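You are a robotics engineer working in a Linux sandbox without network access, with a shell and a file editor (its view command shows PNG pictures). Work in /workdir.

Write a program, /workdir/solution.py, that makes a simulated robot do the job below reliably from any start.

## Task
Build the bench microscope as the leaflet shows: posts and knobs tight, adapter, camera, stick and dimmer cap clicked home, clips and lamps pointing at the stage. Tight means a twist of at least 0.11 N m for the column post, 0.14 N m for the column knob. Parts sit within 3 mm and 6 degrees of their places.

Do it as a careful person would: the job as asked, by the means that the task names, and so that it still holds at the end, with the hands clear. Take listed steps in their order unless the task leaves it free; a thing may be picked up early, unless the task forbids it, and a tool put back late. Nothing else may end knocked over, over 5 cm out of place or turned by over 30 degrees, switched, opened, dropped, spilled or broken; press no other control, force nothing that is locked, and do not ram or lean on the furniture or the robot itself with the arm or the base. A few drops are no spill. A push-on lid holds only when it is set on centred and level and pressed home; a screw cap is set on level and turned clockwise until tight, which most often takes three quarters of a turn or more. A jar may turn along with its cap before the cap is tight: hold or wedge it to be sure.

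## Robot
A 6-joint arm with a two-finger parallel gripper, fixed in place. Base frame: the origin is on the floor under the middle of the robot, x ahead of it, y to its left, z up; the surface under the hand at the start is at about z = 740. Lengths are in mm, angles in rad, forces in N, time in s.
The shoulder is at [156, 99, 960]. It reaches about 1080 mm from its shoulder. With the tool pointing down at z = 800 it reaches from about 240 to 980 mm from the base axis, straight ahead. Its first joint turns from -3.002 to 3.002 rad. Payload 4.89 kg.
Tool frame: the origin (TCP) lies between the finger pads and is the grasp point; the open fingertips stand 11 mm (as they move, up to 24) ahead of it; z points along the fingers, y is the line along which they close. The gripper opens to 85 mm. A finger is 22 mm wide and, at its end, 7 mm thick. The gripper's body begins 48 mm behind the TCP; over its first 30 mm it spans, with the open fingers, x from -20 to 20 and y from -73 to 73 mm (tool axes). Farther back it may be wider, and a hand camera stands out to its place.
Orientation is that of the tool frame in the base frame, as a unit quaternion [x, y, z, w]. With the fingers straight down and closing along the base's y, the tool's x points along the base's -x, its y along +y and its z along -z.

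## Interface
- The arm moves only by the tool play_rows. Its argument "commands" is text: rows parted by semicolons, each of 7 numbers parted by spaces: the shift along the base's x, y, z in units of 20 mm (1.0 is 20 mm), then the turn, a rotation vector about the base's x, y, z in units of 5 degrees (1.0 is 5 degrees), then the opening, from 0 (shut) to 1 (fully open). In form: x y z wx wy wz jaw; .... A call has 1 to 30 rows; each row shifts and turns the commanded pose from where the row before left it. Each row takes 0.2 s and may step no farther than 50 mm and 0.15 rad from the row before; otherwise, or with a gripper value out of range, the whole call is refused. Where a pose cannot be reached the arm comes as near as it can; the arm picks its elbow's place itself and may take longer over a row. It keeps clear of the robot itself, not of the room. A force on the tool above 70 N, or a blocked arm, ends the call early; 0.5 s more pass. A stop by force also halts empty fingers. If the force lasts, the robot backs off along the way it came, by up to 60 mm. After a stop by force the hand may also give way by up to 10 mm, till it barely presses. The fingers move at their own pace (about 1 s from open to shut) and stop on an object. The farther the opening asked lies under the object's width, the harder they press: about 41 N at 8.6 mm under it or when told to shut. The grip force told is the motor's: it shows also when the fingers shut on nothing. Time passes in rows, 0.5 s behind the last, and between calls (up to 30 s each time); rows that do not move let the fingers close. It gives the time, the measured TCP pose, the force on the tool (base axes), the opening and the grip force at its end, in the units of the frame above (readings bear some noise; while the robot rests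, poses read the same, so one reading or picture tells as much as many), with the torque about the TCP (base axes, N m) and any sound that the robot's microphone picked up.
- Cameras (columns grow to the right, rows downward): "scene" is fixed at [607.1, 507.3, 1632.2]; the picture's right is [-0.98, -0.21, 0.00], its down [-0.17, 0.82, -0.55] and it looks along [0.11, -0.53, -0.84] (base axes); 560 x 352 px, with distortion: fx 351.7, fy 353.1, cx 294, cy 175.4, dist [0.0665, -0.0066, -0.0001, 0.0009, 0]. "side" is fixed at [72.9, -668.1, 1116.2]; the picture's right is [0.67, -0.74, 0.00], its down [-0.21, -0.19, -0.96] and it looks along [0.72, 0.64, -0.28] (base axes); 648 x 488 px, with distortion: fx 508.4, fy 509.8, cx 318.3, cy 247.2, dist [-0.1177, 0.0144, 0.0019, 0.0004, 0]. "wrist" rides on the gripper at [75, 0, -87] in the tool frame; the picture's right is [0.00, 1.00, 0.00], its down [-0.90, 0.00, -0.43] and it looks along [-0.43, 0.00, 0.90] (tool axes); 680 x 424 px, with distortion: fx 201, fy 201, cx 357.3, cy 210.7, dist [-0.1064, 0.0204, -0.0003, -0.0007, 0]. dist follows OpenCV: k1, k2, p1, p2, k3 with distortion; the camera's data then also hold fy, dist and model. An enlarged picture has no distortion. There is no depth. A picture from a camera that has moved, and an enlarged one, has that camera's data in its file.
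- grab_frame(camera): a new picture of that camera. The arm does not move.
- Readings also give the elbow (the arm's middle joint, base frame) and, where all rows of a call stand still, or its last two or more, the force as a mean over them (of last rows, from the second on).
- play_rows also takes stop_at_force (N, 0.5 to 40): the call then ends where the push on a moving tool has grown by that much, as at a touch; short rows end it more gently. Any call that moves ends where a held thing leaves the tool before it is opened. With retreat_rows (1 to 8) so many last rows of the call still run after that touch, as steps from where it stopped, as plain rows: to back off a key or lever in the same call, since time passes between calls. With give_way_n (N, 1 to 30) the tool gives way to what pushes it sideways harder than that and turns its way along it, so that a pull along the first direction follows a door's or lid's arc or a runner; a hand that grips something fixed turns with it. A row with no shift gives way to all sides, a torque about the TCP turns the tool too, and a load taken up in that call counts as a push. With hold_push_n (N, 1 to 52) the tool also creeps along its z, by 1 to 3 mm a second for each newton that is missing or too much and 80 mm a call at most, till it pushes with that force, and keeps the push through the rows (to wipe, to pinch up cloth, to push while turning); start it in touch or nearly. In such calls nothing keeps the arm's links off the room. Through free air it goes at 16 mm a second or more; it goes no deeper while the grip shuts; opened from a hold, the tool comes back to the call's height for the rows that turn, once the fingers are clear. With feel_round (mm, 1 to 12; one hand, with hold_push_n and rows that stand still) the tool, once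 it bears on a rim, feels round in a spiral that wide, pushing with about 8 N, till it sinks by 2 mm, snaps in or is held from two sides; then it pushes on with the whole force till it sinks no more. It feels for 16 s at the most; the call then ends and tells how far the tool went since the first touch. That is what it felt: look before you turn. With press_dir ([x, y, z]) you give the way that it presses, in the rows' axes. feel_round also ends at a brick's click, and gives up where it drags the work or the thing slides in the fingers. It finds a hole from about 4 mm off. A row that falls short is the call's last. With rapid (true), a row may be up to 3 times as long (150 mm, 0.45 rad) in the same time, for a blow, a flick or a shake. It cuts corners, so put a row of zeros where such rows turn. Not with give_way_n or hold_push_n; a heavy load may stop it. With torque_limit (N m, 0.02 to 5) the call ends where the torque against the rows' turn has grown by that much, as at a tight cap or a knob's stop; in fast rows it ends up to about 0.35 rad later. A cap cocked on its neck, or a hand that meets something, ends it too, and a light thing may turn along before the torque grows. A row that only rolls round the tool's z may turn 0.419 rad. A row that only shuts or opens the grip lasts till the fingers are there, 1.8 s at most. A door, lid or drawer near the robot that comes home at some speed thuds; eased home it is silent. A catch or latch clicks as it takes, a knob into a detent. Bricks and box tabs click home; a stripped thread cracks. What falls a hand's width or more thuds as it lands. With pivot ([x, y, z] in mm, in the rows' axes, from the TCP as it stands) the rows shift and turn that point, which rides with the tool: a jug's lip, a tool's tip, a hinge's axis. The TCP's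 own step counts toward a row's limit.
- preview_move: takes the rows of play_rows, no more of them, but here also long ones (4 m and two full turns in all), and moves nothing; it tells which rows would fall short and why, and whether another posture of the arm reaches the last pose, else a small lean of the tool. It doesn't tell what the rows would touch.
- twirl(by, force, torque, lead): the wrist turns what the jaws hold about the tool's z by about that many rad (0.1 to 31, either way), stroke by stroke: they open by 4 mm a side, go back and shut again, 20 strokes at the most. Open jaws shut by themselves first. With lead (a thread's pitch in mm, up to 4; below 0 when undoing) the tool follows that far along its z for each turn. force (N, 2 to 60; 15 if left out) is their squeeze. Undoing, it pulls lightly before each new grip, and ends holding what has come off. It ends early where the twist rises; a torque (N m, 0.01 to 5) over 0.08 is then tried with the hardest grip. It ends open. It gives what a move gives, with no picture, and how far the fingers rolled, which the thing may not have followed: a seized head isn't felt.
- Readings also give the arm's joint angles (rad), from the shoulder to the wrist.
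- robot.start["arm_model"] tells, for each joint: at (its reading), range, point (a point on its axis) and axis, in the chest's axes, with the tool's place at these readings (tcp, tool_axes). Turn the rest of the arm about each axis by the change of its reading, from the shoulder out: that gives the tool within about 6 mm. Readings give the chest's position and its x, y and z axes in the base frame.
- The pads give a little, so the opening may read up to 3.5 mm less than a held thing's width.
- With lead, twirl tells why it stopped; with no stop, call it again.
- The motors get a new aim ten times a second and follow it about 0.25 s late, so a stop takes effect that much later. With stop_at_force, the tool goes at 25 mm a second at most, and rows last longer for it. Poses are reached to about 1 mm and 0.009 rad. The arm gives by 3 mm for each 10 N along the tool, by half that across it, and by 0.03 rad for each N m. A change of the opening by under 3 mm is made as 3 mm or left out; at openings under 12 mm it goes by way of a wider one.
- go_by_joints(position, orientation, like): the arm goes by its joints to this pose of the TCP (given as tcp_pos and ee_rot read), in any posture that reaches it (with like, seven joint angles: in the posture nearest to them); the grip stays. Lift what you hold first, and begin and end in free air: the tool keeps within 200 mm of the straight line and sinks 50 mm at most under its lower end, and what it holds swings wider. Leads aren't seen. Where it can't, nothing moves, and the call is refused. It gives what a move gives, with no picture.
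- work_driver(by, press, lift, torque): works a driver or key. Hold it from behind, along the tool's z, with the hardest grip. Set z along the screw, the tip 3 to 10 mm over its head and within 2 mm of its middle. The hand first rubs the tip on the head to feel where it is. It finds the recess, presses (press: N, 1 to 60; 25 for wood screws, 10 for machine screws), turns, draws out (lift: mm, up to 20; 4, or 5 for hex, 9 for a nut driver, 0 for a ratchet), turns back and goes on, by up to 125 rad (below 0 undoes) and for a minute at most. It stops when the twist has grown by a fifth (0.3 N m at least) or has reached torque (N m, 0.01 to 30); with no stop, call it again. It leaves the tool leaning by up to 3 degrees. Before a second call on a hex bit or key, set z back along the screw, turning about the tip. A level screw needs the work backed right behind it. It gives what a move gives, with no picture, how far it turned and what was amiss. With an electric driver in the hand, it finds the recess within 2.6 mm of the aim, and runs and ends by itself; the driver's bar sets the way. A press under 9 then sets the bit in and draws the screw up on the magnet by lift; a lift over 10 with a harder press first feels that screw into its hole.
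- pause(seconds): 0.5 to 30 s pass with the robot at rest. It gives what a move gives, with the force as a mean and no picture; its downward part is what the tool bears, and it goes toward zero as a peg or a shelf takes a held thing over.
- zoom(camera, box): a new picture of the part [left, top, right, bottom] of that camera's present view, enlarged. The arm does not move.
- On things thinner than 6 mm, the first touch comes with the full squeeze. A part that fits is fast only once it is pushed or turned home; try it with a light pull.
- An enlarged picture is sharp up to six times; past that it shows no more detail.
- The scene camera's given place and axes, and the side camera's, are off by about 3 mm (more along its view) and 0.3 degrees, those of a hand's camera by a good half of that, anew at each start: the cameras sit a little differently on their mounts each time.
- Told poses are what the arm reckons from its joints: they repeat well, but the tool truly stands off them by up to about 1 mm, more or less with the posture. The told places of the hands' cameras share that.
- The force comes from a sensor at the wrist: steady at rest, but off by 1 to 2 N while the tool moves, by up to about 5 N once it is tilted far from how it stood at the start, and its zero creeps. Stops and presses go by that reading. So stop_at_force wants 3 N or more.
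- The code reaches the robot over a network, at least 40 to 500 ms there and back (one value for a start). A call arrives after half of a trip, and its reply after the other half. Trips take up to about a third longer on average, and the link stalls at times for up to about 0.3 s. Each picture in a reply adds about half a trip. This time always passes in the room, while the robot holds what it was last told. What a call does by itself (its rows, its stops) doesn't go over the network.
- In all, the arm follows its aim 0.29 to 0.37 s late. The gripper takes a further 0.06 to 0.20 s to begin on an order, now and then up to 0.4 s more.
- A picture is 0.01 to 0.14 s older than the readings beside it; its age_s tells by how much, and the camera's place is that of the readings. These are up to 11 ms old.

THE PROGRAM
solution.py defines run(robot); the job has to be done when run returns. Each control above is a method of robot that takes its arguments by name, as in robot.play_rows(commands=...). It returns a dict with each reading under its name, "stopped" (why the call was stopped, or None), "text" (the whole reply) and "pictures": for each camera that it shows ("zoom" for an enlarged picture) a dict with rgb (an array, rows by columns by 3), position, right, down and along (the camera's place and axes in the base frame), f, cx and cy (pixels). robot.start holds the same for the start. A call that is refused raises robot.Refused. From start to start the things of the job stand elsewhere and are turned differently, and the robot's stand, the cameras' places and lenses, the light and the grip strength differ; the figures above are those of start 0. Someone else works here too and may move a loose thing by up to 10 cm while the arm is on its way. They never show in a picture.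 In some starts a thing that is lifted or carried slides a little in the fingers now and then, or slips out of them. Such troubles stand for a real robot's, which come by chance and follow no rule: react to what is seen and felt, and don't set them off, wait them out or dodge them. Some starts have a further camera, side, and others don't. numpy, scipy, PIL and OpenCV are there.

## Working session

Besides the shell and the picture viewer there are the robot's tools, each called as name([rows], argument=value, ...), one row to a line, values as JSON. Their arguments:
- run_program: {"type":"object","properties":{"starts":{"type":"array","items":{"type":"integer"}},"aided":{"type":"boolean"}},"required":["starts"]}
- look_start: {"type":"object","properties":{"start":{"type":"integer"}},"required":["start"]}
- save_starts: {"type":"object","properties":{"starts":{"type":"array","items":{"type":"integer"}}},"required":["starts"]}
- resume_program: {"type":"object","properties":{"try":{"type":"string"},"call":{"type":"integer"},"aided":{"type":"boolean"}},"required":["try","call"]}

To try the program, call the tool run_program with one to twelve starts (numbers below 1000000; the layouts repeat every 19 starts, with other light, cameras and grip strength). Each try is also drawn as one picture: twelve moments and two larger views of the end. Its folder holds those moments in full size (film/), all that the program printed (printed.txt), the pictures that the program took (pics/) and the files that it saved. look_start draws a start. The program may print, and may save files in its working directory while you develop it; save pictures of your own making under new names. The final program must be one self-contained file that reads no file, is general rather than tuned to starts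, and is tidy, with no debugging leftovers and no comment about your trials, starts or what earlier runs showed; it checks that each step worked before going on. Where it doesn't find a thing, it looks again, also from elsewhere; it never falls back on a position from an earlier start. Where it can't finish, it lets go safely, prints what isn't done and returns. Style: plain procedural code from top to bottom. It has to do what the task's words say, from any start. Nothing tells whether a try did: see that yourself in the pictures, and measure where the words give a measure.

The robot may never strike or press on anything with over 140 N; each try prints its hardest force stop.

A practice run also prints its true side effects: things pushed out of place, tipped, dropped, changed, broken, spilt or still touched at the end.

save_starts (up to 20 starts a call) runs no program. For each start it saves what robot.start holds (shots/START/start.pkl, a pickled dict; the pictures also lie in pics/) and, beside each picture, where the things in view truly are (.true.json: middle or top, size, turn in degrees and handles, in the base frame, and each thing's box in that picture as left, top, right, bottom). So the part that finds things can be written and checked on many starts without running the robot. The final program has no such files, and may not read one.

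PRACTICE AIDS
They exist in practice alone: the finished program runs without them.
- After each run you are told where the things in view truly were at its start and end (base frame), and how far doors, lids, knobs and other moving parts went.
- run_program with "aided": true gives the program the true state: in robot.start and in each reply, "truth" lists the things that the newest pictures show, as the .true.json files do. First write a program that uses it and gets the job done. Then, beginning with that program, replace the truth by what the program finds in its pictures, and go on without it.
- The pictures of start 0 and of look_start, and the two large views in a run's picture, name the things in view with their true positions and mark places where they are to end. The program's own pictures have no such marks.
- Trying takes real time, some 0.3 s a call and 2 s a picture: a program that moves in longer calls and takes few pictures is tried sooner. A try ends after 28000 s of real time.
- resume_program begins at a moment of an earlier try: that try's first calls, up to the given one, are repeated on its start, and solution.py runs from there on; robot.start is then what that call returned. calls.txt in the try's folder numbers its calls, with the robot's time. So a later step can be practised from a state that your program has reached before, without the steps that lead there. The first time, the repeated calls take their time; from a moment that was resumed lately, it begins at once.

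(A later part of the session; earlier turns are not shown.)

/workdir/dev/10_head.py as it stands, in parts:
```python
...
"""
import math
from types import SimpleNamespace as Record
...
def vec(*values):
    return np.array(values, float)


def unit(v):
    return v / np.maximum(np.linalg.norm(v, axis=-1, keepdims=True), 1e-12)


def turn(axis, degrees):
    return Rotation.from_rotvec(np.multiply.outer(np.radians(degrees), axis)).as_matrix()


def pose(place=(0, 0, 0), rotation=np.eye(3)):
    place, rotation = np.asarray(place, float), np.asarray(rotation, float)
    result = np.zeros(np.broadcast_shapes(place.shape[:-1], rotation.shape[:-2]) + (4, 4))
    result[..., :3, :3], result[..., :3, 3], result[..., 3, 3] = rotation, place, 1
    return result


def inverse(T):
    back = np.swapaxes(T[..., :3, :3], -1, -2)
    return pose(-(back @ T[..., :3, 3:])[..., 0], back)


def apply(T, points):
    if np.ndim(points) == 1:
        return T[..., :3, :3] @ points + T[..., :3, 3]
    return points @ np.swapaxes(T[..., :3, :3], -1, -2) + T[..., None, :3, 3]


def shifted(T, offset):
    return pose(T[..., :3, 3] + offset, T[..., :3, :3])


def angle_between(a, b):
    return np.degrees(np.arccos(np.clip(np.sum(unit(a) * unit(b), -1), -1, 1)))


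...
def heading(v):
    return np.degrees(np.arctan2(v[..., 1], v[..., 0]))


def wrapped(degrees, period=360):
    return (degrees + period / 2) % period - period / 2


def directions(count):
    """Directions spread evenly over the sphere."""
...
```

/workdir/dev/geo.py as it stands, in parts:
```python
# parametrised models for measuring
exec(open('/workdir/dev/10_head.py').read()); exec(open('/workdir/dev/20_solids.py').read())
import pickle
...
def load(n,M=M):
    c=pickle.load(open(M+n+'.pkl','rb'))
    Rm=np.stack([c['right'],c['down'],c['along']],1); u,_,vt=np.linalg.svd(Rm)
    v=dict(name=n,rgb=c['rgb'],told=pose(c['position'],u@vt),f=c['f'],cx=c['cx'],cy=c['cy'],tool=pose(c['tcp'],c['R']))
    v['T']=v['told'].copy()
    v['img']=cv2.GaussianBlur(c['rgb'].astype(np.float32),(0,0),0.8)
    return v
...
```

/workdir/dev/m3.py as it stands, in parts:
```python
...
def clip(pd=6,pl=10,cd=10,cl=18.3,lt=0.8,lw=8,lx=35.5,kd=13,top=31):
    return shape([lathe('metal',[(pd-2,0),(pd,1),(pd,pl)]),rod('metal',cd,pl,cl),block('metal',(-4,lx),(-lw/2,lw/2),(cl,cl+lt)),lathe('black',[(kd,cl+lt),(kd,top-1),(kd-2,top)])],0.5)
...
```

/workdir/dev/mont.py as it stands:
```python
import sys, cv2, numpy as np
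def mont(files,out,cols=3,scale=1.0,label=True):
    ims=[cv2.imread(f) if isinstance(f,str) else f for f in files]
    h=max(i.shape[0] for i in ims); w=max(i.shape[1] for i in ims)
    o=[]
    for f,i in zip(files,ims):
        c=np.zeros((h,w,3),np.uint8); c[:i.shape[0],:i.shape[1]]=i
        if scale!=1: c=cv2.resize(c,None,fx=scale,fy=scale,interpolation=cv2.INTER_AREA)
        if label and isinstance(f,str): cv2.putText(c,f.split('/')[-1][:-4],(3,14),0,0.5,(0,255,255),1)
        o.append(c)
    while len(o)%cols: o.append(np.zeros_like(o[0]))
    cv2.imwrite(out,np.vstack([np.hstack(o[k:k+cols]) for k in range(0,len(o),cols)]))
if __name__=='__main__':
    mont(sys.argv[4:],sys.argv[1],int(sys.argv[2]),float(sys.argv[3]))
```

```bash
cd /workdir/dev; cp 20_solids.py old_solids.py; sed -i "s#dev/20_solids.py#dev/old_solids.py#" geo.py
cat > 20_solids.py <<'EOF'
# ---------------------------------------------------------------- solids

def solid(stuff, corners):
    """A convex body of one colour."""
    hull = ConvexHull(corners)
    planes = hull.equations[np.unique(hull.equations.round(5), axis=0, return_index=True)[1]]
    return Record(stuff=stuff, hull=hull, planes=planes, corners=corners[hull.vertices], **bounds(corners))


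def bounds(corners):
    middle = (corners.min(0) + corners.max(0)) / 2
    return dict(middle=middle, radius=np.linalg.norm(corners - middle, axis=1).max())


def lathe(stuff, profile, at=(0, 0, 0), lean=np.eye(3), sides=36):
    """A body of revolution; the profile lists (diameter, height)."""
    a = np.arange(sides) * 2 * math.pi / sides
    rings = [np.stack([d / 2 * np.cos(a), d / 2 * np.sin(a), np.full(sides, z)], 1) for d, z in profile]
    return solid(stuff, np.vstack(rings) @ lean.T + at)


def rod(stuff, diameter, low, high, at=(0, 0, 0)):
    return lathe(stuff, [(diameter, low), (diameter, high)], at)


def disc(stuff, diameter, at, lean=np.eye(3)):
    """A hole or mark on a face, seen as a flat patch."""
    return lathe(stuff, [(diameter, -0.12), (diameter, 0.12)], at, lean)


def block(stuff, xs, ys, zs, rounding=0.0):
    """A box, its upright edges rounded."""
    arc = np.radians(np.linspace(0, 90, 5))
    plan = [(x + sx * rounding * (math.cos(t) - 1), y + sy * rounding * (math.sin(t) - 1))
            for x, sx in zip(sorted(xs), (-1, 1)) for y, sy in zip(sorted(ys), (-1, 1)) for t in arc]
    return solid(stuff, np.unique([(x, y, z) for x, y in plan for z in zs], axis=0).astype(float))


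def depth_outside(solids, points):
    """For each point roughly its distance from the solids, negative inside."""
    depth = np.full(points.shape[:-1], np.inf)
    for s in solids:
        depth = np.minimum(depth, (points @ s.planes[:, :3].T + s.planes[:, 3]).max(-1))
    return depth


def hidden(solids, points, eye, margin=-0.05):
    """Which points the solids, grown by the margin, hide from the eye."""
    result = np.zeros(len(points), bool)
    rays = eye - points
    way = unit(rays)
    for s in solids:
        to_middle = s.middle - points
        near = np.sum(to_middle ** 2, 1) - np.sum(to_middle * way, 1) ** 2 < (s.radius + abs(margin)) ** 2
        near &= ~result
        if near.any():
            gap = points[near] @ s.planes[:, :3].T + s.planes[:, 3] - margin
            speed = rays[near] @ s.planes[:, :3].T
            t = -gap / np.where(np.abs(speed) < 1e-9, 1e-9, speed)
            enter = np.where(speed <= -1e-9, t, 0).max(1)
            leave = np.where(speed > -1e-9, t, 1).min(1)
            result[near] = np.maximum(enter, 0) < np.minimum(leave, 1)
    return result


def edge_samples(body, spacing, random):
    """Rows of: a point on an edge, the edge's direction and the normals of its two faces."""
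    hull = body.hull
    face, k = np.nonzero(hull.neighbors > np.arange(len(hull.neighbors))[:, None])
    left, right = hull.equations[face, :3], hull.equations[hull.neighbors[face, k], :3]
    a, b = hull.points[hull.simplices[face, (k + 1) % 3]], hull.points[hull.simplices[face, (k + 2) % 3]]
    counts = (np.linalg.norm(b - a, axis=1) / spacing + random.random(len(a))).astype(int)
    counts[np.sum(left * right, 1) > 0.99999] = 0
    t = np.concatenate([(np.arange(n) + 0.5) / max(n, 1) for n in counts])[:, None]
    rows = np.repeat(np.hstack([a, b - a, left, right]), counts, 0)
    return np.hstack([rows[:, :3] + t * rows[:, 3:6], unit(rows[:, 3:6]), rows[:, 6:]])


def skin_samples(body, spacing, random):
    """Rows of: a point on the surface, its normal and the index of its colour."""
    triangles = body.hull.points[body.hull.simplices]
    areas = np.linalg.norm(np.cross(triangles[:, 1] - triangles[:, 0], triangles[:, 2] - triangles[:, 0]), axis=1) / 2
    faces = random.choice(len(areas), int(areas.sum() / spacing ** 2) + 2, p=areas / areas.sum())
    points = np.einsum('nk,nkc->nc', random.dirichlet(np.ones(3), len(faces)), triangles[faces])
    return np.column_stack([points, body.hull.equations[faces, :3], np.full(len(faces), STUFFS.index(body.stuff))])


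def shape(solids):
    """Samples the edges and the skin of a set of solids."""
    corners = np.vstack([s.corners for s in solids])
    spacing = math.sqrt(bounds(corners)['radius']) / 6
    random = np.random.default_rng(0)
    edges, skin = [], []
    for body in solids:
        others = [s for s in solids if s is not body]
        alike = [s for s in others if s.stuff == body.stuff]
        rows = edge_samples(body, spacing, random)
        point, left, right = rows[:, :3], rows[:, 6:9], rows[:, 9:]
        seam = np.minimum(depth_outside(alike, point + 0.3 * left - 0.15 * right),
                          depth_outside(alike, point + 0.3 * right - 0.15 * left)) < 0
        edges.append(rows[(depth_outside(others, point) > -0.05) & ~seam])
        rows = skin_samples(body, 2.2 * spacing, random)
        skin.append(rows[depth_outside(others, rows[:, :3]) > 0.01])
    edges, skin = np.vstack(edges), np.vstack(skin)
    return Record(solids=solids, edges=edges, skin=skin, crease=np.sum(edges[:, 6:9] * edges[:, 9:], 1) < 0.5,
                  corners=corners[ConvexHull(corners).vertices], **bounds(corners))


def spread(index, count):
    return index[np.linspace(0, len(index) - 1, count).astype(int)] if len(index) else index


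def outline(kind, eye, limit):
    """The edge samples that show from the eye, which is given in the part's frame."""
    rays = eye - kind.edges[:, :3]
    left, right = np.sum(rays * kind.edges[:, 6:9], 1) > 0, np.sum(rays * kind.edges[:, 9:], 1) > 0
    return unhidden(kind, kind.edges[(left != right) | (kind.crease & left)], eye, limit)


def facing(kind, eye, limit):
    """The skin samples that show from the eye."""
    return unhidden(kind, kind.skin[np.sum(unit(eye - kind.skin[:, :3]) * kind.skin[:, 3:6], 1) > 0.4], eye, limit)


def unhidden(kind, samples, eye, limit):
    samples = spread(samples, min(len(samples), 2 * limit))
    samples = samples[~hidden(kind.solids, samples[:, :3], eye)]
    return spread(samples, min(len(samples), limit))


EOF
cat > 30_parts.py <<'EOF'
# ---------------------------------------------------------------- the parts

# Colours as multiples of the mat's colour: a pixel may be any of a stuff's tints, lit within its range.
COLOURS = {
    'mat': ([(1, 1, 1)], 0.5, 1.3),
    'table': ([(1.17, 1, 0.83)], 0.7, 1.8),
    'black': ([(1.08, 1, 1.08)], 0.05, 0.75),
    'metal': ([(1.08, 1, 1.08), (1.15, 1, 0.88), (1, 1, 1)], 0.5, 2.6),
    'grey': ([(1.05, 1, 1.08)], 0.6, 1.6),
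    'cream': ([(1.08, 1, 0.95)], 0.9, 2.2),
    'orange': ([(1.6, 1, 0.5)], 0.5, 1.6),
    'red': ([(2.8, 1, 0.9)], 0.2, 1.0),
    'green': ([(0.5, 1, 0.65)], 0.6, 1.9),
    'gold': ([(1.35, 1, 0.4)], 0.5, 2.0),
    'blue': ([(0.5, 1, 2.0)], 0.3, 1.4),
    'sky': ([(0.6, 1, 1.5)], 0.8, 1.7),
    'any': ([], 0, 0),
}
STUFFS = list(COLOURS)

MAT_X, MAT_Y, MAT_DEPTH, TABLE_DEPTH = (-140, 170), (-350, 350), 18, 26
BASE_X, BASE_Y = (-95, 95), (-90, 90)
STAGE, SHAFT = vec(-18, 0, 0), vec(-72.2, -62.8, 0)
STUDS = [vec(69, side * 30.4, 0) for side in (-1, 1)]
CLIP_HOLES = [vec(-18, side * 52.5, 0) for side in (-1, 1)]
LAMP_HOLES = [vec(30.3, side * 74.6, 0) for side in (-1, 1)]
ARM_RING, ARM_SLOT = vec(-87, 0, 0), vec(-25, 60, 20)


def barrel(diameter, low, high):
    """Where a round part can be pinched, from any side."""
    return Record(width=diameter, axes=turn(Z, np.arange(0, 360, 15)) @ Y,
                  touch=np.outer(np.arange(low + 0.5, high), Z))


def flats(axis, width, corner, *sides):
    """Where a part can be pinched along one axis: on a line or a rectangle halfway between its faces."""
    touch = np.array([corner], float)
    for side in map(np.array, sides):
        count = math.ceil(np.linalg.norm(side) / len(sides))
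        touch = (touch[:, None] + np.outer((np.arange(count) + 0.5) / count, side)).reshape(-1, 3)
    return Record(width=width, axes=np.array([axis, -axis]), touch=touch)


def kind_of(solids, key, period=360, grips=(), weight=None, rests=()):
    """A kind of thing, upright along its z.

    key is the index of its most telling solid and period the turn about z after which it looks
    the same (0 if it is round). weight is its centre of mass; rests are the directions, besides
    its -z, that may point down when it lies about.
    """
    kind = shape(solids)
    kind.key, kind.period, kind.grips = solids[key], period, grips
    kind.weight = kind.middle if weight is None else vec(*weight)
    kind.rests = unit(np.array([-Z, *rests], float))
    kind.sights, kind.grasps = {}, None
    return kind


def base_plate():
    solids = [block('cream', BASE_X, BASE_Y, (-12, 0)), lathe('metal', [(6, 0), (6, 9), (4, 10)], SHAFT)]
    solids += [lathe('metal', [(6, 0), (6, 10.5), (3, 12)], at) for at in STUDS]
    solids += [disc('black', 6.8, at) for at in CLIP_HOLES] + [disc('black', 13, at) for at in LAMP_HOLES]
    for end, way in ((-64.6, 1), (28.6, -1)):
        solids.append(block('black', (end, end + 3.5 * way), (-34.5, 34.5), (0, 3)))
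        solids += [block('black', (end, end + 22 * way), (31 * side, 34.5 * side), (0, 3)) for side in (-1, 1)]
    return kind_of(solids, 0)


def lens_arm():
    solids = [block('cream', (-63.5, -16), (-16, 16), (0, 20)), block('cream', (-17, 17), (-46, 46), (0, 20)),
              rod('cream', 58, 0, 20, ARM_RING), block('cream', (-32, -16), (15, 75), (0, 20)),
              block('black', (-31.8, -18.2), (44.2, 75.8), (20, 34)), disc('any', 45, ARM_RING + 20 * Z)]
    solids += [disc('any', 17.2, (0, side * 30.4, 20)) for side in (-1, 1)]
    return kind_of(solids, 0, 360, [flats(Y, 32, (-58, 0, 0), 24 * X, 20 * Z), flats(X, 34, (0, -46, 0), 28 * Y, 20 * Z)],
                   (-29, 9, 10))


def side_lamp():
    lean = turn(Y, 110)
    solids = [lathe('black', [(10, -11.5), (16, -7.5), (16, 17)], 62 * Z, lean), rod('metal', 8, 28, 62),
              lathe('metal', [(18, 11), (18, 27.4), (8, 29.5)]), lathe('metal', [(10, 0), (12, 2), (12, 11)]),
              disc('any', 13, 62 * Z + 17 * lean[:, 2], lean)]
    grips = [flats(Y, 16, 62 * Z - 7.5 * lean[:, 2], 24 * lean[:, 2]), barrel(18, 11, 27), barrel(8, 31, 52)]
    return kind_of(solids, 0, 360, grips, (1, 0, 34), [Y, -Y])


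def stage_clip():
    solids = [lathe('black', [(13, 19.2), (13, 30), (11, 31)]), block('metal', (-4, 35.5), (-4, 4), (18.4, 19.2)),
              rod('metal', 10, 10, 18.4), lathe('metal', [(4, 0), (6, 1), (6, 10)])]
    rests = [(0.07, 1, 0), (0.07, -1, 0), (0.48, 0, -0.88), (0.37, 0, 0.93), Z, (-1, 0, -0.18),
             (0.06, 0.9, 0.4), (0.06, -0.9, 0.4), (0.2, 0.9, -0.35), (0.2, -0.9, -0.35)]
    return kind_of(solids, 0, 360, [barrel(13, 19.2, 30)], (3, 0, 19), rests)


def small_monitor():
    solids = [block('cream', (-5.7, 6), (-40, 40), (22, 78), 1), block('black', (-6, -5), (-39.3, 39.3), (22.7, 77.3)),
              block('black', (-4, 4), (-13, 13), (0, 22))]
    solids += [disc('metal', 5, (-6, y, 27.7), turn(Y, 90)) for y in (-17, -5.7, 5.7, 17)]
    return kind_of(solids, 1, 360, [flats(X, 12, (0, -40, 22), 80 * Y, 56 * Z)], (0, 0, 48), [X, -X])


def rack(length, width, height, pitch, bore):
    return kind_of([block('grey', (-width / 2, width / 2), (-length / 2, length / 2), (0, height))]
                   + [disc('black', bore, (0, side * pitch / 2, height)) for side in (-1, 1)], 0, 180)


def catalogue():
    kinds = {
        'base': base_plate(),
        'lens arm': lens_arm(),
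        'stage plate': kind_of([block('sky', (-42, 42), (-30, 30), (0, 8), 3)], 0, 180,
                               [flats(Y, 60, (-39, 0, 0), 78 * X, 8 * Z)]),
        'camera': kind_of([block('red', (-25, 25), (-25, 25), (9, 36), 3.5), rod('black', 34, 0, 9),
                           block('any', (-4.85, 4.85), (-8.6, 8.6), (36, 42.5))], 0, 180,
                          [flats(Y, 50, (-21, 0, 9), 42 * X, 27 * Z), flats(X, 50, (0, -21, 9), 42 * Y, 27 * Z)],
                          rests=[X, Y, (0.3, 0, 0.95), (0, 0.37, 0.93)]),
        'monitor': small_monitor(),
        'ring light': kind_of([rod('black', 58, 20, 32), rod('black', 44, 0, 20), rod('gold', 58.2, 23.7, 28.7),
                               disc('black', 33, 32 * Z), disc('black', 33, 0 * Z)], 0, 0,
                              [barrel(58, 20, 32), barrel(44, 0, 20)], (0, 0, 20), [Z, X, (0.94, 0, -0.33)]),
        'zoom lens': kind_of([lathe('black', [(42, 45), (42, 75.5), (39, 77)]), lathe('black', [(28, 0), (32, 2), (32, 45)]),
                              lathe('black', [(23, 77), (23, 83), (21, 84)]), disc('any', 17, 84 * Z)], 0, 0,
                             [barrel(42, 45, 75), barrel(32, 2, 45)], (0, 0, 45), [(0.99, 0, -0.12), Z]),
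        'spacer tube': kind_of([rod('black', 26, 0, 74), disc('any', 17, 74 * Z), disc('any', 17, 0 * Z)], 0, 0,
                               [barrel(26, 0, 74)], rests=[X]),
        'adapter': kind_of([rod('gold', 34, 0, 15), lathe('gold', [(23, 15), (23, 21), (21, 22)]),
                            disc('any', 17, 22 * Z), disc('gold', 23.6, 0 * Z)], 0, 0,
                           [barrel(34, 0, 15), barrel(23, 15, 21)], rests=[Z, X]),
        'dimmer cap': kind_of([lathe('orange', [(21.6, 0), (21.6, 15), (19.6, 16)]), disc('any', 6.6, 0 * Z)], 0, 0,
                              [barrel(22, 0, 15)], rests=[Z, X]),
        'column knob': kind_of([lathe('blue', [(27.6, 12), (27.6, 22.3), (24.6, 23.8)]), rod('blue', 20, 0, 12),
                                disc('any', 7, 0 * Z)], 0, 0, [barrel(28, 12, 22), barrel(20, 0, 12)], (0, 0, 14),
                               [Z, (0.95, 0, -0.31), X]),
        'stick': kind_of([block('green', (-4, 4), (-8.5, 8.5), (10, 36), 1.5), block('metal', (-2.25, 2.25), (-6, 6), (0, 10))],
                         0, 180, [flats(X, 8, (0, -7, 10), 14 * Y, 26 * Z), flats(Y, 17, (-3, 0, 10), 6 * X, 26 * Z)],
                         rests=[X, Y]),
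        'lamp rack': rack(100, 28, 14, 60, 13),
        'clip rack': rack(80, 30, 14, 45, 7),
        'side lamp': side_lamp(),
        'column post': kind_of([lathe('metal', [(16, 0), (16, 91.5), (13, 93)]), lathe('metal', [(6, 93), (6, 103.5), (3, 105)])],
                               0, 0, [barrel(16, 0, 91)], (0, 0, 47), [X]),
        'stage clip': stage_clip(),
    }
    for name, kind in kinds.items():
        kind.name = name
    return kinds


@functools.lru_cache(64)
def gripper(width):
    """The hand at an opening, in the tool's frame: pads, fingers, links, body and camera."""
    inner, tip = width / 2, fingertip(width)
    solids = []
    for side in (-1, 1):
        pad = [(x, side * y, z) for x, z in ((11, tip - 37.5), (11, tip - 3), (8, tip)) for y in (inner, inner + 7.3)]
        back = [(8, side * y, z) for y, z in ((inner + 7, tip - 38), (inner + 14, tip - 38), (inner + 14, tip - 11),
                                              (inner + 10, tip - 6.5), (inner + 7, tip - 6.5))]
        link = [(x, side * y, z) for x, y, z in ((14, inner + 1, tip - 42), (14, inner + 15, tip - 37), (14, inner + 32, tip - 49),
                                                 (19.5, 54 + 0.22 * width, -70), (19.5, 45, -92), (19.5, 7, -75))]
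        solids += [solid('black', np.array(part + [(-x, y, z) for x, y, z in part])) for part in (pad, back, link)]
    return solids + [block('black', (-20, 20), (-30, 30), (-80, -47)), lathe('black', [(76, -70), (90, -130), (90, -200)], sides=10),
                     block('black', (35, 102), (-24, 24), (-125, -78))]


def fingertip(width):
    """How far the fingertips stand ahead of the tool's origin."""
    return math.sqrt(57.5 ** 2 - (width / 2 - 5.7) ** 2) - 33


EOF
sed -i 's/^import math$/import functools\nimport math/' 10_head.py
cat > lib.py <<'EOF'
import pickle,sys,time,glob,os
for _f in sorted(glob.glob('/workdir/dev/[0-9][0-9]_*.py')): exec(compile(open(_f).read(),_f,'exec'))
import mont
def show(T): return '%s tilt %.1f yaw %.1f'%(T[:3,3].round(1),angle_between(T[:3,2],Z),heading(T[:3,0]))
EOF
export OMP_NUM_THREADS=1 OPENBLAS_NUM_THREADS=1; python3 - <<'EOF'
from lib import *
t=time.time(); K=catalogue(); print(time.time()-t,{k:(len(v.edges),len(v.skin)) for k,v in K.items()})
ims=[]
for n in ['g132_14','g42_14','g42_45','g42_85','w42_14','w42_85']:
    c=pickle.load(open('../runs/005_start0/my/%s.pkl'%n,'rb')); print(n,c['w'],c['rgb'].shape)
    C=pose(c['position'],np.stack([c['right'],c['down'],c['along']],1)); Tt=pose(c['tcp'],c['R'])
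    if n[0]=='w': C=C@pickle.load(open('cal0.pkl','rb'))[2]
    im=(255*(c['rgb'][:,:,::-1]/255.)**0.6).astype(np.uint8).copy()
    for s in gripper(round(c['w']))[:9 if n[0]=='g' else 7]:
        q=apply(inverse(C)@Tt,s.corners); q[:,2]=np.maximum(q[:,2],5); uv=q[:,:2]/q[:,2:]*c['f']+vec(c['cx'],c['cy'])
        cv2.polylines(im,[cv2.convexHull(uv.astype(np.int32))],True,(255,0,255),1)
    ims.append(im)
mont.mont(ims,'/tmp/a.png',3,0.9)
EOF
```

```text
0.14145660400390625 {'base': (2135, 4488), 'lens arm': (1397, 2218), 'stage plate': (617, 1815), 'camera': (1584, 2320), 'monitor': (1594, 1812), 'ring light': (2144, 2323), 'zoom lens': (3489, 1984), 'spacer tube': (2826, 1349), 'adapter': (1643, 1439), 'dimmer cap': (1344, 979), 'column knob': (1783, 1236), 'stick': (967, 691), 'lamp rack': (550, 1305), 'clip rack': (504, 1362), 'side lamp': (3434, 804), 'column post': (3279, 733), 'stage clip': (1778, 515)}
g132_14 14.4 (488, 648, 3)
g42_14 14.4 (488, 648, 3)
g42_45 45.2 (488, 648, 3)
g42_85 85.2 (488, 648, 3)
w42_14 14.4 (423, 680, 3)
w42_85 85.2 (423, 680, 3)
```

View /tmp/a.png

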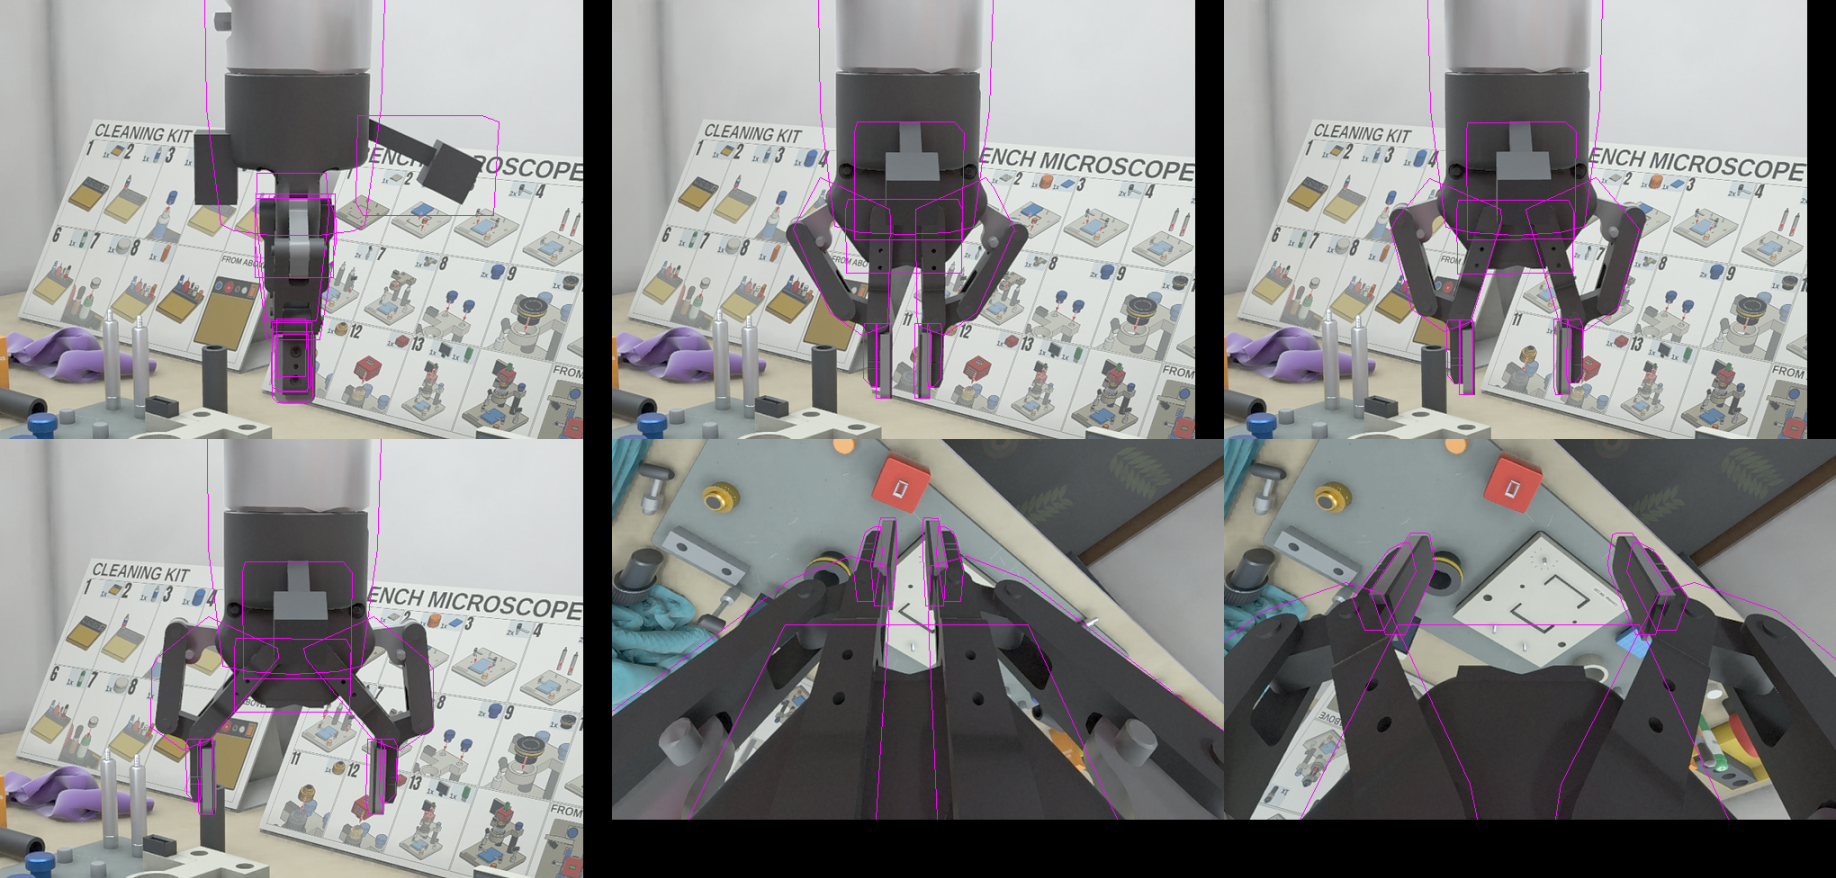

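```bash
cd /workdir/dev; python3 - <<'EOF'
s=open('30_parts.py').read()
old=s[s.index("    return solids + [block('black', (-20, 20)"):s.index("def fingertip")]
new='''    palm = [(sx * x, sy * y, z) for x, y, z in ((12, 18, -47), (19, 38, -72), (20, 42, -100)) for sx in (-1, 1) for sy in (-1, 1)]
    return solids + [solid('black', np.array(palm, float)), lathe('black', [(80, -96), (90, -200)], sides=8),
                     block('black', (-56, -30), (-16, 16), (-124, -83)), block('black', (37, 96), (-16, 16), (-127, -83))]


'''
s=s.replace(old,new).replace("(14, inner + 15, tip - 37), (14, inner + 32, tip - 49)","(12, inner + 15, tip - 37), (9, inner + 32, tip - 49)").replace("(19.5, 54 + 0.22 * width, -70)","(17, 55 + 0.22 * width, -70)")
open('30_parts.py','w').write(s)
EOF
cat > 35_vision.py <<'EOF'
# ---------------------------------------------------------------- matching parts to pictures

SIDES = directions(140)
EDGE_SAMPLES, SKIN_SAMPLES = 40, 16
LOOSE = vec(10, 10, 10, 20, 20, 20)


def camera_pose(picture):
    u, _, vt = np.linalg.svd(np.stack([picture['right'], picture['down'], picture['along']], 1))
    return pose(picture['position'], u @ vt)


def view_of(job, picture):
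    told = camera_pose(picture)
    return Record(told=told, pose=told @ job.mount_error, f=picture['f'], centre=vec(picture['cx'], picture['cy']),
                  image=cv2.GaussianBlur(picture['rgb'], (0, 0), 0.8), size=vec(*picture['rgb'].shape[1::-1]),
                  hand=Record(kind=Record(solids=gripper(round(job.width))[:7]), pose=job.tool), edges=None)


def project(view, points):
    """Pixel coordinates, and pixels per mm, of points in the base frame."""
    seen = apply(inverse(view.pose), points)
    scale = view.f / np.maximum(seen[..., 2], 5)
    return seen[..., :2] * scale[..., None] + view.centre, scale


def in_picture(view, pixels, border=0):
    return np.all((pixels > border) & (pixels < view.size - 2 - border), -1)


def colour_table(mat):
    """How well each of 32 x 32 x 32 colours fits each stuff, given the colour of the mat."""
    cube = np.stack(np.meshgrid(*[np.arange(4, 256, 8, dtype=np.float32)] * 3, indexing='ij'), -1).reshape(-1, 3)
    table = np.zeros((len(STUFFS), len(cube)), np.float32)
    for row, (tints, dim, bright) in zip(table, COLOURS.values()):
        for tint in tints:
            tolerance = 0.045 + 0.12 * math.log(max(tint) / min(tint))
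            for light in np.geomspace(dim, bright, 16):
                expected = np.minimum(mat * tint * light, 252)
                ratio = np.log((cube + 25) / (expected + 25).astype(np.float32))
                level = ratio.mean(1)
                misfit = np.sum((ratio - level[:, None]) ** 2, 1) / tolerance ** 2 + (level / 0.12) ** 2
                np.maximum(row, np.exp(-0.5 * misfit), out=row)
    table[STUFFS.index('any')] = 0.5
    return np.minimum(1.3 * table, 1)


def prepare(view, things):
    """Makes a view's half-size maps: colours, distances to edges of each direction, and what is covered."""
    if view.edges is None:
        soft = np.log(view.image.astype(np.float32) + 25) * 1000
        dx, dy = cv2.Sobel(soft, cv2.CV_32F, 1, 0), cv2.Sobel(soft, cv2.CV_32F, 0, 1)
        rows, cols = np.nonzero(cv2.Canny(dx.astype(np.int16), dy.astype(np.int16), 110, 180, L2gradient=True))
        dx, dy = dx[rows, cols], dy[rows, cols]
        along = np.arctan2(dx, -dy)[np.arange(len(rows)), np.argmax(dx * dx + dy * dy, 1)] * 8 / math.pi
        small = (view.image[::2, ::2] >> 3).astype(np.uint16)
        view.colours = small[..., 0] << 10 | small[..., 1] << 5 | small[..., 2]
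        view.edges = np.empty((8, *view.colours.shape), np.uint8)
        for k in range(8):
            blank = np.ones(view.colours.shape, np.uint8)
            alike = np.abs(wrapped(along - k, 8)) < 1
            blank[rows[alike] // 2, cols[alike] // 2] = 0
            view.edges[k] = np.minimum(4 * cv2.distanceTransform(blank, cv2.DIST_L2, 3), 255)
    view.covered = np.zeros(view.colours.shape, np.uint8)
    for thing in [view.hand, *things]:
        for body in thing.kind.solids:
            pixels = project(view, apply(thing.pose, body.corners))[0].clip(-9000, 9000)
            cv2.fillConvexPoly(view.covered, cv2.convexHull(np.round(pixels / 2).astype(np.int32)), 1)
    view.covered[[0, -1]] = view.covered[:, [0, -1]] = 1


def cells(view, pixels):
    """Flat indices into the half-size maps; what lies outside lands on their covered rim."""
    rows, cols = view.colours.shape
    return (pixels[..., 1] / 2).clip(0, rows - 1).astype(int) * cols + (pixels[..., 0] / 2).clip(0, cols - 1).astype(int)


def sight(kind, side):
    """Edge points, points a step along those edges and skin points, as seen from one side; and the skin's stuffs."""
    if side not in kind.sights:
        eye = kind.middle + 250 * SIDES[side]
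        edges = spread(outline(kind, eye, EDGE_SAMPLES), EDGE_SAMPLES)
        skin = spread(facing(kind, eye, SKIN_SAMPLES), SKIN_SAMPLES)
        points = np.vstack([edges[:, :3], edges[:, :3] + edges[:, 3:6], skin[:, :3]])
        kind.sights[side] = points.astype(np.float32), skin[:, 6].astype(int)
    return kind.sights[side]


def rate(job, kind, poses, views, slack):
    """How well the part fits the prepared views at each pose, from 0 to 1; slack is the misfit allowed."""
    total, weights = np.zeros(len(poses)), np.full(len(poses), 0.4)
    middles = apply(poses, kind.middle)
    for view in views:
        pixels, scale = project(view, middles)
        inside = np.flatnonzero(in_picture(view, pixels, -0.5 * kind.radius * scale[:, None]))
        for index in np.array_split(inside, len(inside) // 2000 + 1) if len(inside) else []:
            towards = np.einsum('ki,kij->kj', view.pose[:3, 3] - middles[index], poses[index, :3, :3])
            sides, which = np.unique(np.argmax(towards @ SIDES.T, 1), return_inverse=True)
            points, stuffs = (np.array(column)[which] for column in zip(*[sight(kind, side) for side in sides]))
            seen = apply((inverse(view.pose) @ poses[index]).astype(np.float32), points)
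            pixels = seen[..., :2] * (view.f / np.maximum(seen[..., 2:], 5)) + view.centre.astype(np.float32)
            edge, ahead, skin = np.split(pixels, [EDGE_SAMPLES, 2 * EDGE_SAMPLES], 1)
            way = np.round(np.arctan2(*(ahead - edge).T[::-1]).T * (8 / math.pi)).astype(int) % 8
            edge, skin = cells(view, edge), cells(view, skin)
            misfit = view.edges.reshape(8, -1)[way, edge] / (2 * slack * scale[index, None] + 2).astype(np.float32)
            free_edge, free_skin = view.covered.ravel()[edge] == 0, view.covered.ravel()[skin] == 0
            edge_fit = np.where(free_edge, np.exp(-0.5 * misfit ** 2), 0.3).mean(1)
            skin_fit = np.where(free_skin, job.colours[stuffs, view.colours.ravel()[skin]], 0.6).mean(1)
            total[index] += free_edge.mean(1) * edge_fit * (0.25 + 0.75 * skin_fit)
            weights[index] += free_edge.mean(1)
    return total / weights


def climb(job, kind, poses, views, steps, freedom=np.ones(6), axes=np.eye(3)):
    """Improves each pose by random trials of shrinking size; returns the poses, best first, and their ratings."""
    for step in steps:
        moves = job.random.normal(size=(len(poses), 36, 6)) * freedom * step * job.random.uniform(0.3, 1, (36, 1))
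        moves[:, 0] = 0
        turns = Rotation.from_rotvec(moves[..., 3:].reshape(-1, 3) @ axes.T * (1.5 / kind.radius)).as_matrix()
        trials = nudged(poses[:, None], moves[..., :3] @ axes.T, turns.reshape(len(poses), 36, 3, 3), kind.middle)
        ratings = rate(job, kind, trials.reshape(-1, 4, 4), views, step).reshape(len(poses), 36)
        poses, ratings = trials[np.arange(len(poses)), ratings.argmax(1)], ratings.max(1)
    order = np.argsort(-ratings)
    return poses[order], ratings[order]


def nudged(poses, shift, rotation, about):
    """The poses shifted, and turned about a point of the part."""
    turned = rotation @ poses[..., :3, :3]
    return pose(apply(poses, about) + shift - turned @ about, turned)


def nearest_edges(view, pixels, normals, reach):
    """Offsets, along the normals, to the best edges within reach (pixels), and how clear those are."""
    step = max(0.5, reach / 10)
    offsets = np.arange(-math.ceil(reach / step) - 2, math.ceil(reach / step) + 3) * step
    lines = pixels[:, None] + offsets[:, None] * normals[:, None]
    profile = sum(cv2.remap(view.image, (lines + side * normals[:, None, ::-1] * (1, -1)).astype(np.float32), None,
                            cv2.INTER_LINEAR).astype(np.float32) for side in (-1.5, 0, 1.5)) / 3
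    slope = np.linalg.norm(profile[:, 2:] - profile[:, :-2], axis=2) / (profile.mean((1, 2))[:, None] + 30)
    before, here, after = slope[:, :-2], slope[:, 1:-1], slope[:, 2:]
    clear = np.where((here >= before) & (here > after), here ** 2 / (here ** 2 + (0.1 * step) ** 2), 0)
    best = np.arange(len(pixels)), np.argmax(clear * np.exp(-(offsets[2:-2] / reach) ** 2), 1)
    between = 0.5 * (before - after)[best] / np.minimum((before - 2 * here + after)[best], -1e-9)
    return offsets[2:-2][best[1]] + step * between.clip(-1, 1), clear[best]


def in_sight(view, points, others):
    """Which points show in the view, with neither the hand nor other things before them."""
    shows = in_picture(view, project(view, points)[0], 4)
    for other in [view.hand, *others]:
        back = inverse(other.pose)
        shows[shows] = ~hidden(other.kind.solids, apply(back, points[shows]), apply(back, view.pose[:3, 3]),
                               0.8 if other is view.hand else -0.4)
    return shows


def refine(job, kind, start, views, others, reaches=(3, 2, 1.2, 0.8, 0.6), doubt=LOOSE, axes=np.eye(3), calibrate=False):
    """Fits the part's edges to those in the views, by least squares.

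    doubt tells how far (mm, degrees) the pose may differ from the start along the axes. Each view may
    shift a little, as the arm's readings do. With calibrate the camera's seat on the hand is fitted too.
    """
    place, state = start, np.zeros(12 + 3 * len(views))
    prior = np.diag(np.r_[doubt[:3], np.radians(doubt[3:]), vec(4, 4, 6, 0.01, 0.01, 0.01) * (1 if calibrate else 1e-4),
                          np.full(3 * len(views), 0.35)] ** -2)
    prior[:3, :3], prior[3:6, 3:6] = axes @ prior[:3, :3] @ axes.T, axes @ prior[3:6, 3:6] @ axes.T
    others = [other for other in others if may_hide(other, kind, start, views)]
    for number, reach in enumerate(reaches):
        if number % 2 == 0:
            samples = [outline(kind, apply(inverse(place), view.pose[:3, 3]), 130) for view in views]
            shown = [in_sight(view, apply(place, rows[:, :3]), others) for view, rows in zip(views, samples)]
        rows = []
        for k, view in enumerate(views):
            if shown[k].sum() > 5:
                slopes, misses, clear, sigma = edge_equations(view, kind, place, samples[k][shown[k]], reach,
                                                              state[6:12], state[12 + 3 * k:15 + 3 * k])
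                block_row = np.zeros((len(misses), len(state)))
                block_row[:, :12], block_row[:, 12 + 3 * k:15 + 3 * k] = slopes, -slopes[:, :3]
                rows.append((block_row, misses, clear, sigma))
        if not rows:
            return Record(kind=kind, pose=start, edges=0.0, colour=0.0, quality=0.0, shown=0.0)
        slopes, misses, clear, sigma = (np.concatenate(column) for column in zip(*rows))
        change = np.zeros(len(state))
        for _ in range(4):
            weight = 0.15 * clear / sigma ** 2 / (1 + ((misses - slopes @ change) / (0.3 * reach + sigma)) ** 2) ** 2
            change = np.linalg.solve(slopes.T @ (slopes * weight[:, None]) + prior, slopes.T @ (weight * misses) - prior @ state)
        state += change
        place = nudged(place, change[:3], Rotation.from_rotvec(change[3:6]).as_matrix(), kind.middle)
    if calibrate:
        job.mount_error = job.mount_error @ pose(state[6:9], Rotation.from_rotvec(state[9:12]).as_matrix())
    edges = np.mean(clear * np.exp(-0.5 * ((misses - slopes @ change) / (1.3 * sigma)) ** 2))
    colour = colour_fit(job, kind, place, views, others)
    return Record(kind=kind, pose=place, edges=edges, colour=colour, quality=edges * (0.25 + 0.75 * colour),
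                  shown=sum(s.mean() for s in shown if len(s)))


def edge_equations(view, kind, place, samples, reach, mount_change, shift):
    """For edge samples: how their images move with part and camera, and how far off the edges are (mm)."""
    camera = shifted(view.pose @ pose(mount_change[:3], Rotation.from_rotvec(mount_change[3:]).as_matrix()), shift)
    points = apply(place, samples[:, :3])
    seen = apply(inverse(camera), points)
    way = samples[:, 3:6] @ place[:3, :3].T @ camera[:3, :3]
    flat, scale = seen[:, :2] / seen[:, 2:], view.f / seen[:, 2]
    normals = unit(way[:, :2] - flat * way[:, 2:])[:, ::-1] * (1, -1)
    offsets, clear = nearest_edges(view, flat * view.f + view.centre, normals, max(2, reach * scale.mean()))
    across = np.column_stack([normals, -np.sum(normals * flat, 1)])
    outward = across @ camera[:3, :3].T
    slopes = np.hstack([outward, np.cross(points - apply(place, kind.middle), outward), -across, -np.cross(seen, across)])
    return slopes, offsets / scale, clear, 0.15 + 0.4 / scale


def may_hide(other, kind, place, views):
    """Whether another thing lies near enough to a line of sight on the part to hide some of it."""
    target, between = apply(place, kind.middle), apply(other.pose, other.kind.middle)
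    ways = unit(np.array([view.pose[:3, 3] for view in views]) - target)
    nearest = target + np.maximum(ways @ (between - target), 0)[:, None] * ways
    return np.linalg.norm(nearest - between, axis=1).min() < kind.radius + other.kind.radius


def colour_fit(job, kind, place, views, others):
    fits = [np.zeros(1)]
    for view in views:
        skin = facing(kind, apply(inverse(place), view.pose[:3, 3]), 40)
        skin = skin[in_sight(view, apply(place, skin[:, :3]), others) & (skin[:, 6] != STUFFS.index('any'))]
        cols, rows = np.round(project(view, apply(place, skin[:, :3]))[0]).astype(int).T
        fits.append(job.colours[skin[:, 6].astype(int), (view.image[rows, cols] >> 3) @ np.array([1024, 32, 1])])
    return np.concatenate(fits).mean()


EOF
cat >> lib.py <<'EOF'
KINDS=catalogue()
def mkjob():
    return Record(kinds=KINDS,mount_error=np.eye(4),random=np.random.default_rng(0),things=[],colours=np.ones((len(STUFFS),32768),np.float32))
def lv(job,path):
    c=pickle.load(open(path,'rb')); job.tool=pose(c['tcp'],c['R']); job.width=c['w']; v=view_of(job,c); v.name=path; return v
def draw(v,things,centre=None,half=150,scale=2,gamma=0.7):
    im=cv2.resize(v.image[:,:,::-1],None,fx=scale,fy=scale,interpolation=cv2.INTER_CUBIC); im=(255*(im/255.)**gamma).astype(np.uint8)
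    for t in things:
        uv=(project(v,apply(t.pose,outline(t.kind,apply(inverse(t.pose),v.pose[:3,3]),500)[:,:3]))[0]+0.5)*scale-0.5
        for a in uv:
            if abs(a).max()<5000: cv2.circle(im,(int(a[0]*16),int(a[1]*16)),9,(255,0,255),-1,cv2.LINE_AA,4)
    if centre is not None:
        c=(project(v,centre)[0]*scale).clip(-500,3000).astype(int)
        im=cv2.copyMakeBorder(im,1000,3000,1000,3000,0)[c[1]+1000-half:c[1]+1000+half,c[0]+1000-half:c[0]+1000+half].copy()
    return im
EOF
export OMP_NUM_THREADS=1 OPENBLAS_NUM_THREADS=1; cat > t1.py <<'EOF'
from lib import *
out={}
for i in range(19):
    job=mkjob(); B,th,_=pickle.load(open(f'../data/{i}/truth.pkl','rb')); t=time.time()
    vs=[lv(job,f) for f in sorted(glob.glob(f'../data/{i}/c?.pkl'))+[f'../data/{i}/s{k}.pkl' for k in (1,2,5,6)]]
    r=refine(job,KINDS['base'],pose(B),vs,[],(8,6,4,3,2,1.2,0.8,0.6),calibrate=True)
    print(i,len(vs),show(r.pose),(r.pose[:3,3]-B).round(1),job.mount_error[:3,3].round(1),np.degrees(Rotation.from_matrix(job.mount_error[:3,:3]).as_rotvec()).round(2),round(r.edges,2),round(time.time()-t,2))
    out[i]=(r.pose,job.mount_error)
pickle.dump(out,open('cal.pkl','wb'))
EOF
python3 t1.py
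```

```text
0 8 [719.1 -71.5 766.4] tilt 0.1 yaw -0.0 [-0.4  0.9  0.4] [-1.4 -1.7 -1.9] [-0.36 -0.01 -0.05] 0.73 0.08
1 8 [619.7 -72.3 766.8] tilt 0.2 yaw -0.0 [0.2 0.1 0.8] [ 0.7  0.2 -4. ] [-0.25  0.1   0.07] 0.75 0.08
2 8 [719.2  28.2 766.7] tilt 0.2 yaw -0.1 [-0.3  0.6  0.7] [ 2.5 -1.1 -3.2] [-0.56  0.05 -0.03] 0.74 0.08
3 8 [620.4  28.5 766.2] tilt 0.2 yaw 0.0 [0.9 0.9 0.2] [-0.2  1.8 -9.1] [-0.32 -0.07 -0.17] 0.73 0.08
4 8 [619.5 -22.9 766.5] tilt 0.1 yaw -0.1 [-0.  -0.5  0.5] [-0.6 -2.8 -4. ] [-0.48 -0.11  0.23] 0.74 0.08
5 8 [670.5  27.3 766.9] tilt 0.1 yaw -0.1 [ 1.  -0.3  0.9] [ 0.5  1.5 -3.3] [-0.26 -0.18  0.06] 0.72 0.08
6 8 [769.  -72.1 766.3] tilt 0.1 yaw -0.1 [-0.5  0.3  0.3] [ 0.2 -1.9  1.7] [-0.3  -0.16  0.21] 0.75 0.08
7 8 [620.1  27.6 766.6] tilt 0.1 yaw -0.1 [0.6 0.  0.6] [ 0.1  0.1 -6.3] [-0.24  0.04  0.05] 0.75 0.08
8 8 [668.2 -72.1 766.4] tilt 0.0 yaw -0.1 [-1.3  0.3  0.4] [ 1.1 -2.6 -0.3] [-0.38  0.19  0.37] 0.72 0.08
9 8 [620.2 -23.1 766.3] tilt 0.1 yaw -0.1 [ 0.7 -0.7  0.3] [-0.1  0.   1.5] [-0.14  0.19  0.01] 0.74 0.08
10 8 [720.4 -73.6 766.7] tilt 0.2 yaw -0.2 [ 0.9 -1.2  0.7] [-2.2 -1.  -5.6] [-0.07  0.12 -0.19] 0.74 0.08
11 8 [620.5 -21.8 766.2] tilt 0.2 yaw -0.1 [1.  0.6 0.2] [ 1.7 -0.8 -4.6] [-0.34  0.12 -0.13] 0.74 0.08
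12 8 [ 669.9 -122.6  766.2] tilt 0.1 yaw -0.1 [ 0.4 -0.2  0.2] [-1.   1.4 -1.1] [-0.18  0.03  0.22] 0.73 0.08
13 8 [569.1 -71.7 766.3] tilt 0.1 yaw -0.0 [-0.4  0.7  0.3] [-1.1 -2.1 -2.2] [-0.26  0.08  0.09] 0.72 0.08
14 8 [769.  -72.6 766.5] tilt 0.0 yaw -0.0 [-0.5 -0.2  0.5] [-1.  -0.4 -1.8] [-0.34  0.05  0.18] 0.73 0.08
15 8 [720.2  27.7 766.7] tilt 0.1 yaw -0.0 [0.7 0.1 0.7] [ 1.1 -3.2 -1.4] [-0.22 -0.05 -0.  ] 0.73 0.08
16 8 [619.7 -72.9 766.6] tilt 0.2 yaw -0.2 [ 0.2 -0.5  0.6] [ 0.2  1.4 -4.2] [-0.2  -0.01  0.03] 0.76 0.07
17 8 [ 569.1 -121.2  767. ] tilt 0.2 yaw 0.0 [-0.4  1.2  1. ] [ 0.4 -0.6 -1.6] [-0.32  0.07  0.32] 0.67 0.07
18 8 [ 669.4 -122.2  766.8] tilt 0.2 yaw 0.0 [-0.1  0.2  0.8] [ 0.4 -0.3 -4. ] [-0.3  -0.1   0.11] 0.72 0.07
```

```bash
cd /workdir/dev; export OMP_NUM_THREADS=1 OPENBLAS_NUM_THREADS=1; cat > t2.py <<'EOF'
from lib import *
cal=pickle.load(open('cal.pkl','rb'))
def joint(job,vs,T,kind):
    # unknowns: pose 6, mount 6, focal scale, view shifts
    H=job.mount_error.copy(); fs=0.; sh=np.zeros((len(vs),3)); f0=[v.f for v in vs]
    for it in range(6):
        R=[];D=[];W=[]
        for k,v in enumerate(vs):
            v.pose=v.told@H; v.f=f0[k]*(1+fs)
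            s=outline(kind,apply(inverse(T),v.pose[:3,3]),400); s=s[in_sight(v,apply(T,s[:,:3]),[])]
            if len(s)<10: continue
            J,d,c,sg=edge_equations(v,kind,T,s,1.0,np.zeros(6),sh[k])
            seen=apply(inverse(v.pose),apply(T,s[:,:3]))
            A=np.zeros((len(d),13+3*len(vs))); A[:,:12]=J; A[:,12]=np.sum(-J[:,6:8]*seen[:,:2],1); A[:,13+3*k:16+3*k]=-J[:,:3]
            R.append(A);D.append(d);W.append(0.05*c/sg**2/(1+(d/0.5)**2)**2)
        A,d,w=np.vstack(R),np.concatenate(D),np.concatenate(W); pr=np.r_[np.full(13,1e-3),np.full(3*len(vs),0.35**-2)]
        N=A.T@(A*w[:,None])+np.diag(pr); x=np.linalg.solve(N,A.T@(w*d)-pr*np.r_[np.zeros(13),sh.ravel()])
        T=nudged(T,x[:3],Rotation.from_rotvec(x[3:6]).as_matrix(),kind.middle); H=H@pose(x[6:9],Rotation.from_rotvec(x[9:12]).as_matrix()); fs+=x[12]; sh+=x[13:].reshape(-1,3)
    sd=np.sqrt(np.diag(np.linalg.inv(N)))
    print(show(T),H[:3,3].round(1),np.degrees(Rotation.from_matrix(H[:3,:3]).as_rotvec()).round(2),'f%% %.2f +- %.2f'%(100*fs,100*sd[12]),'sd',sd[6:9].round(2),'shift rms',sh.std(0).round(2))
for i in range(0,19,2):
    job=mkjob(); T,job.mount_error=cal[i]
    joint(job,[lv(job,f) for f in sorted(glob.glob(f'../data/{i}/c?.pkl'))+[f'../data/{i}/s{k}.pkl' for k in (1,2,5,6)]],T,KINDS['base'])
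job=mkjob(); _,T,job.mount_error=pickle.load(open('cal0.pkl','rb'))
for c in 'ab': joint(job,[lv(job,f) for f in sorted(glob.glob('../runs/005_start0/my/c*_%s.pkl'%c))],T,KINDS['base'])
EOF
python3 t2.py
```

```text
[719.2 -71.5 766.2] tilt 0.1 yaw 0.0 [-1.5 -1.7 -3.7] [-0.35  0.01 -0.07] f% 0.73 +- 0.45 sd [0.51 0.56 1.33] shift rms [0.07 0.07 0.05]
[719.2  28.3 766.6] tilt 0.1 yaw -0.1 [ 2.6 -1.1 -4.4] [-0.54  0.04 -0.02] f% 0.50 +- 0.45 sd [0.52 0.57 1.32] shift rms [0.08 0.07 0.04]
[619.5 -22.9 766.3] tilt 0.0 yaw -0.1 [-0.6 -2.8 -5.5] [-0.48 -0.12  0.25] f% 0.64 +- 0.45 sd [0.52 0.57 1.34] shift rms [0.06 0.06 0.06]
[769.1 -72.1 766.1] tilt 0.1 yaw -0.1 [ 0.3 -1.9  0.4] [-0.28 -0.17  0.22] f% 0.59 +- 0.43 sd [0.5  0.57 1.27] shift rms [0.08 0.06 0.05]
[668.3 -72.  766.2] tilt 0.1 yaw -0.1 [ 1.1 -2.7 -1.8] [-0.38  0.18  0.39] f% 0.67 +- 0.45 sd [0.51 0.55 1.3 ] shift rms [0.1  0.1  0.08]
[720.4 -73.6 766.6] tilt 0.1 yaw -0.2 [-2.2 -1.  -6.9] [-0.07  0.13 -0.19] f% 0.48 +- 0.46 sd [0.52 0.57 1.37] shift rms [0.05 0.12 0.06]
[ 670.  -122.6  766. ] tilt 0.1 yaw -0.1 [-1.1  1.4 -2.6] [-0.17  0.04  0.24] f% 0.64 +- 0.46 sd [0.52 0.56 1.33] shift rms [0.06 0.1  0.05]
[769.1 -72.6 766.3] tilt 0.0 yaw -0.0 [-1.  -0.4 -3.6] [-0.32  0.06  0.18] f% 0.76 +- 0.46 sd [0.52 0.58 1.33] shift rms [0.08 0.15 0.06]
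[619.8 -72.9 766.5] tilt 0.2 yaw -0.2 [ 0.3  1.4 -5.4] [-0.2  -0.01  0.03] f% 0.51 +- 0.44 sd [0.52 0.57 1.31] shift rms [0.07 0.06 0.06]
[ 669.4 -122.2  766.7] tilt 0.1 yaw 0.0 [ 0.4 -0.4 -5.7] [-0.3 -0.1  0.1] f% 0.67 +- 0.45 sd [0.52 0.56 1.34] shift rms [0.08 0.08 0.06]Traceback (most recent call last):
  File "/workdir/dev/t2.py", line 25, in <module>
    for c in 'ab': joint(job,[lv(job,f) for f in sorted(glob.glob('../runs/005_start0/my/c*_%s.pkl'%c))],T,KINDS['base'])
                              ~~^^^^^^^
  File "/workdir/dev/lib.py", line 9, in lv
    c=pickle.load(open(path,'rb')); job.tool=pose(c['tcp'],c['R']); job.width=c['w']; v=view_of(job,c); v.name=path; return v
                                                                              ~^^^^^
KeyError: 'w'
```

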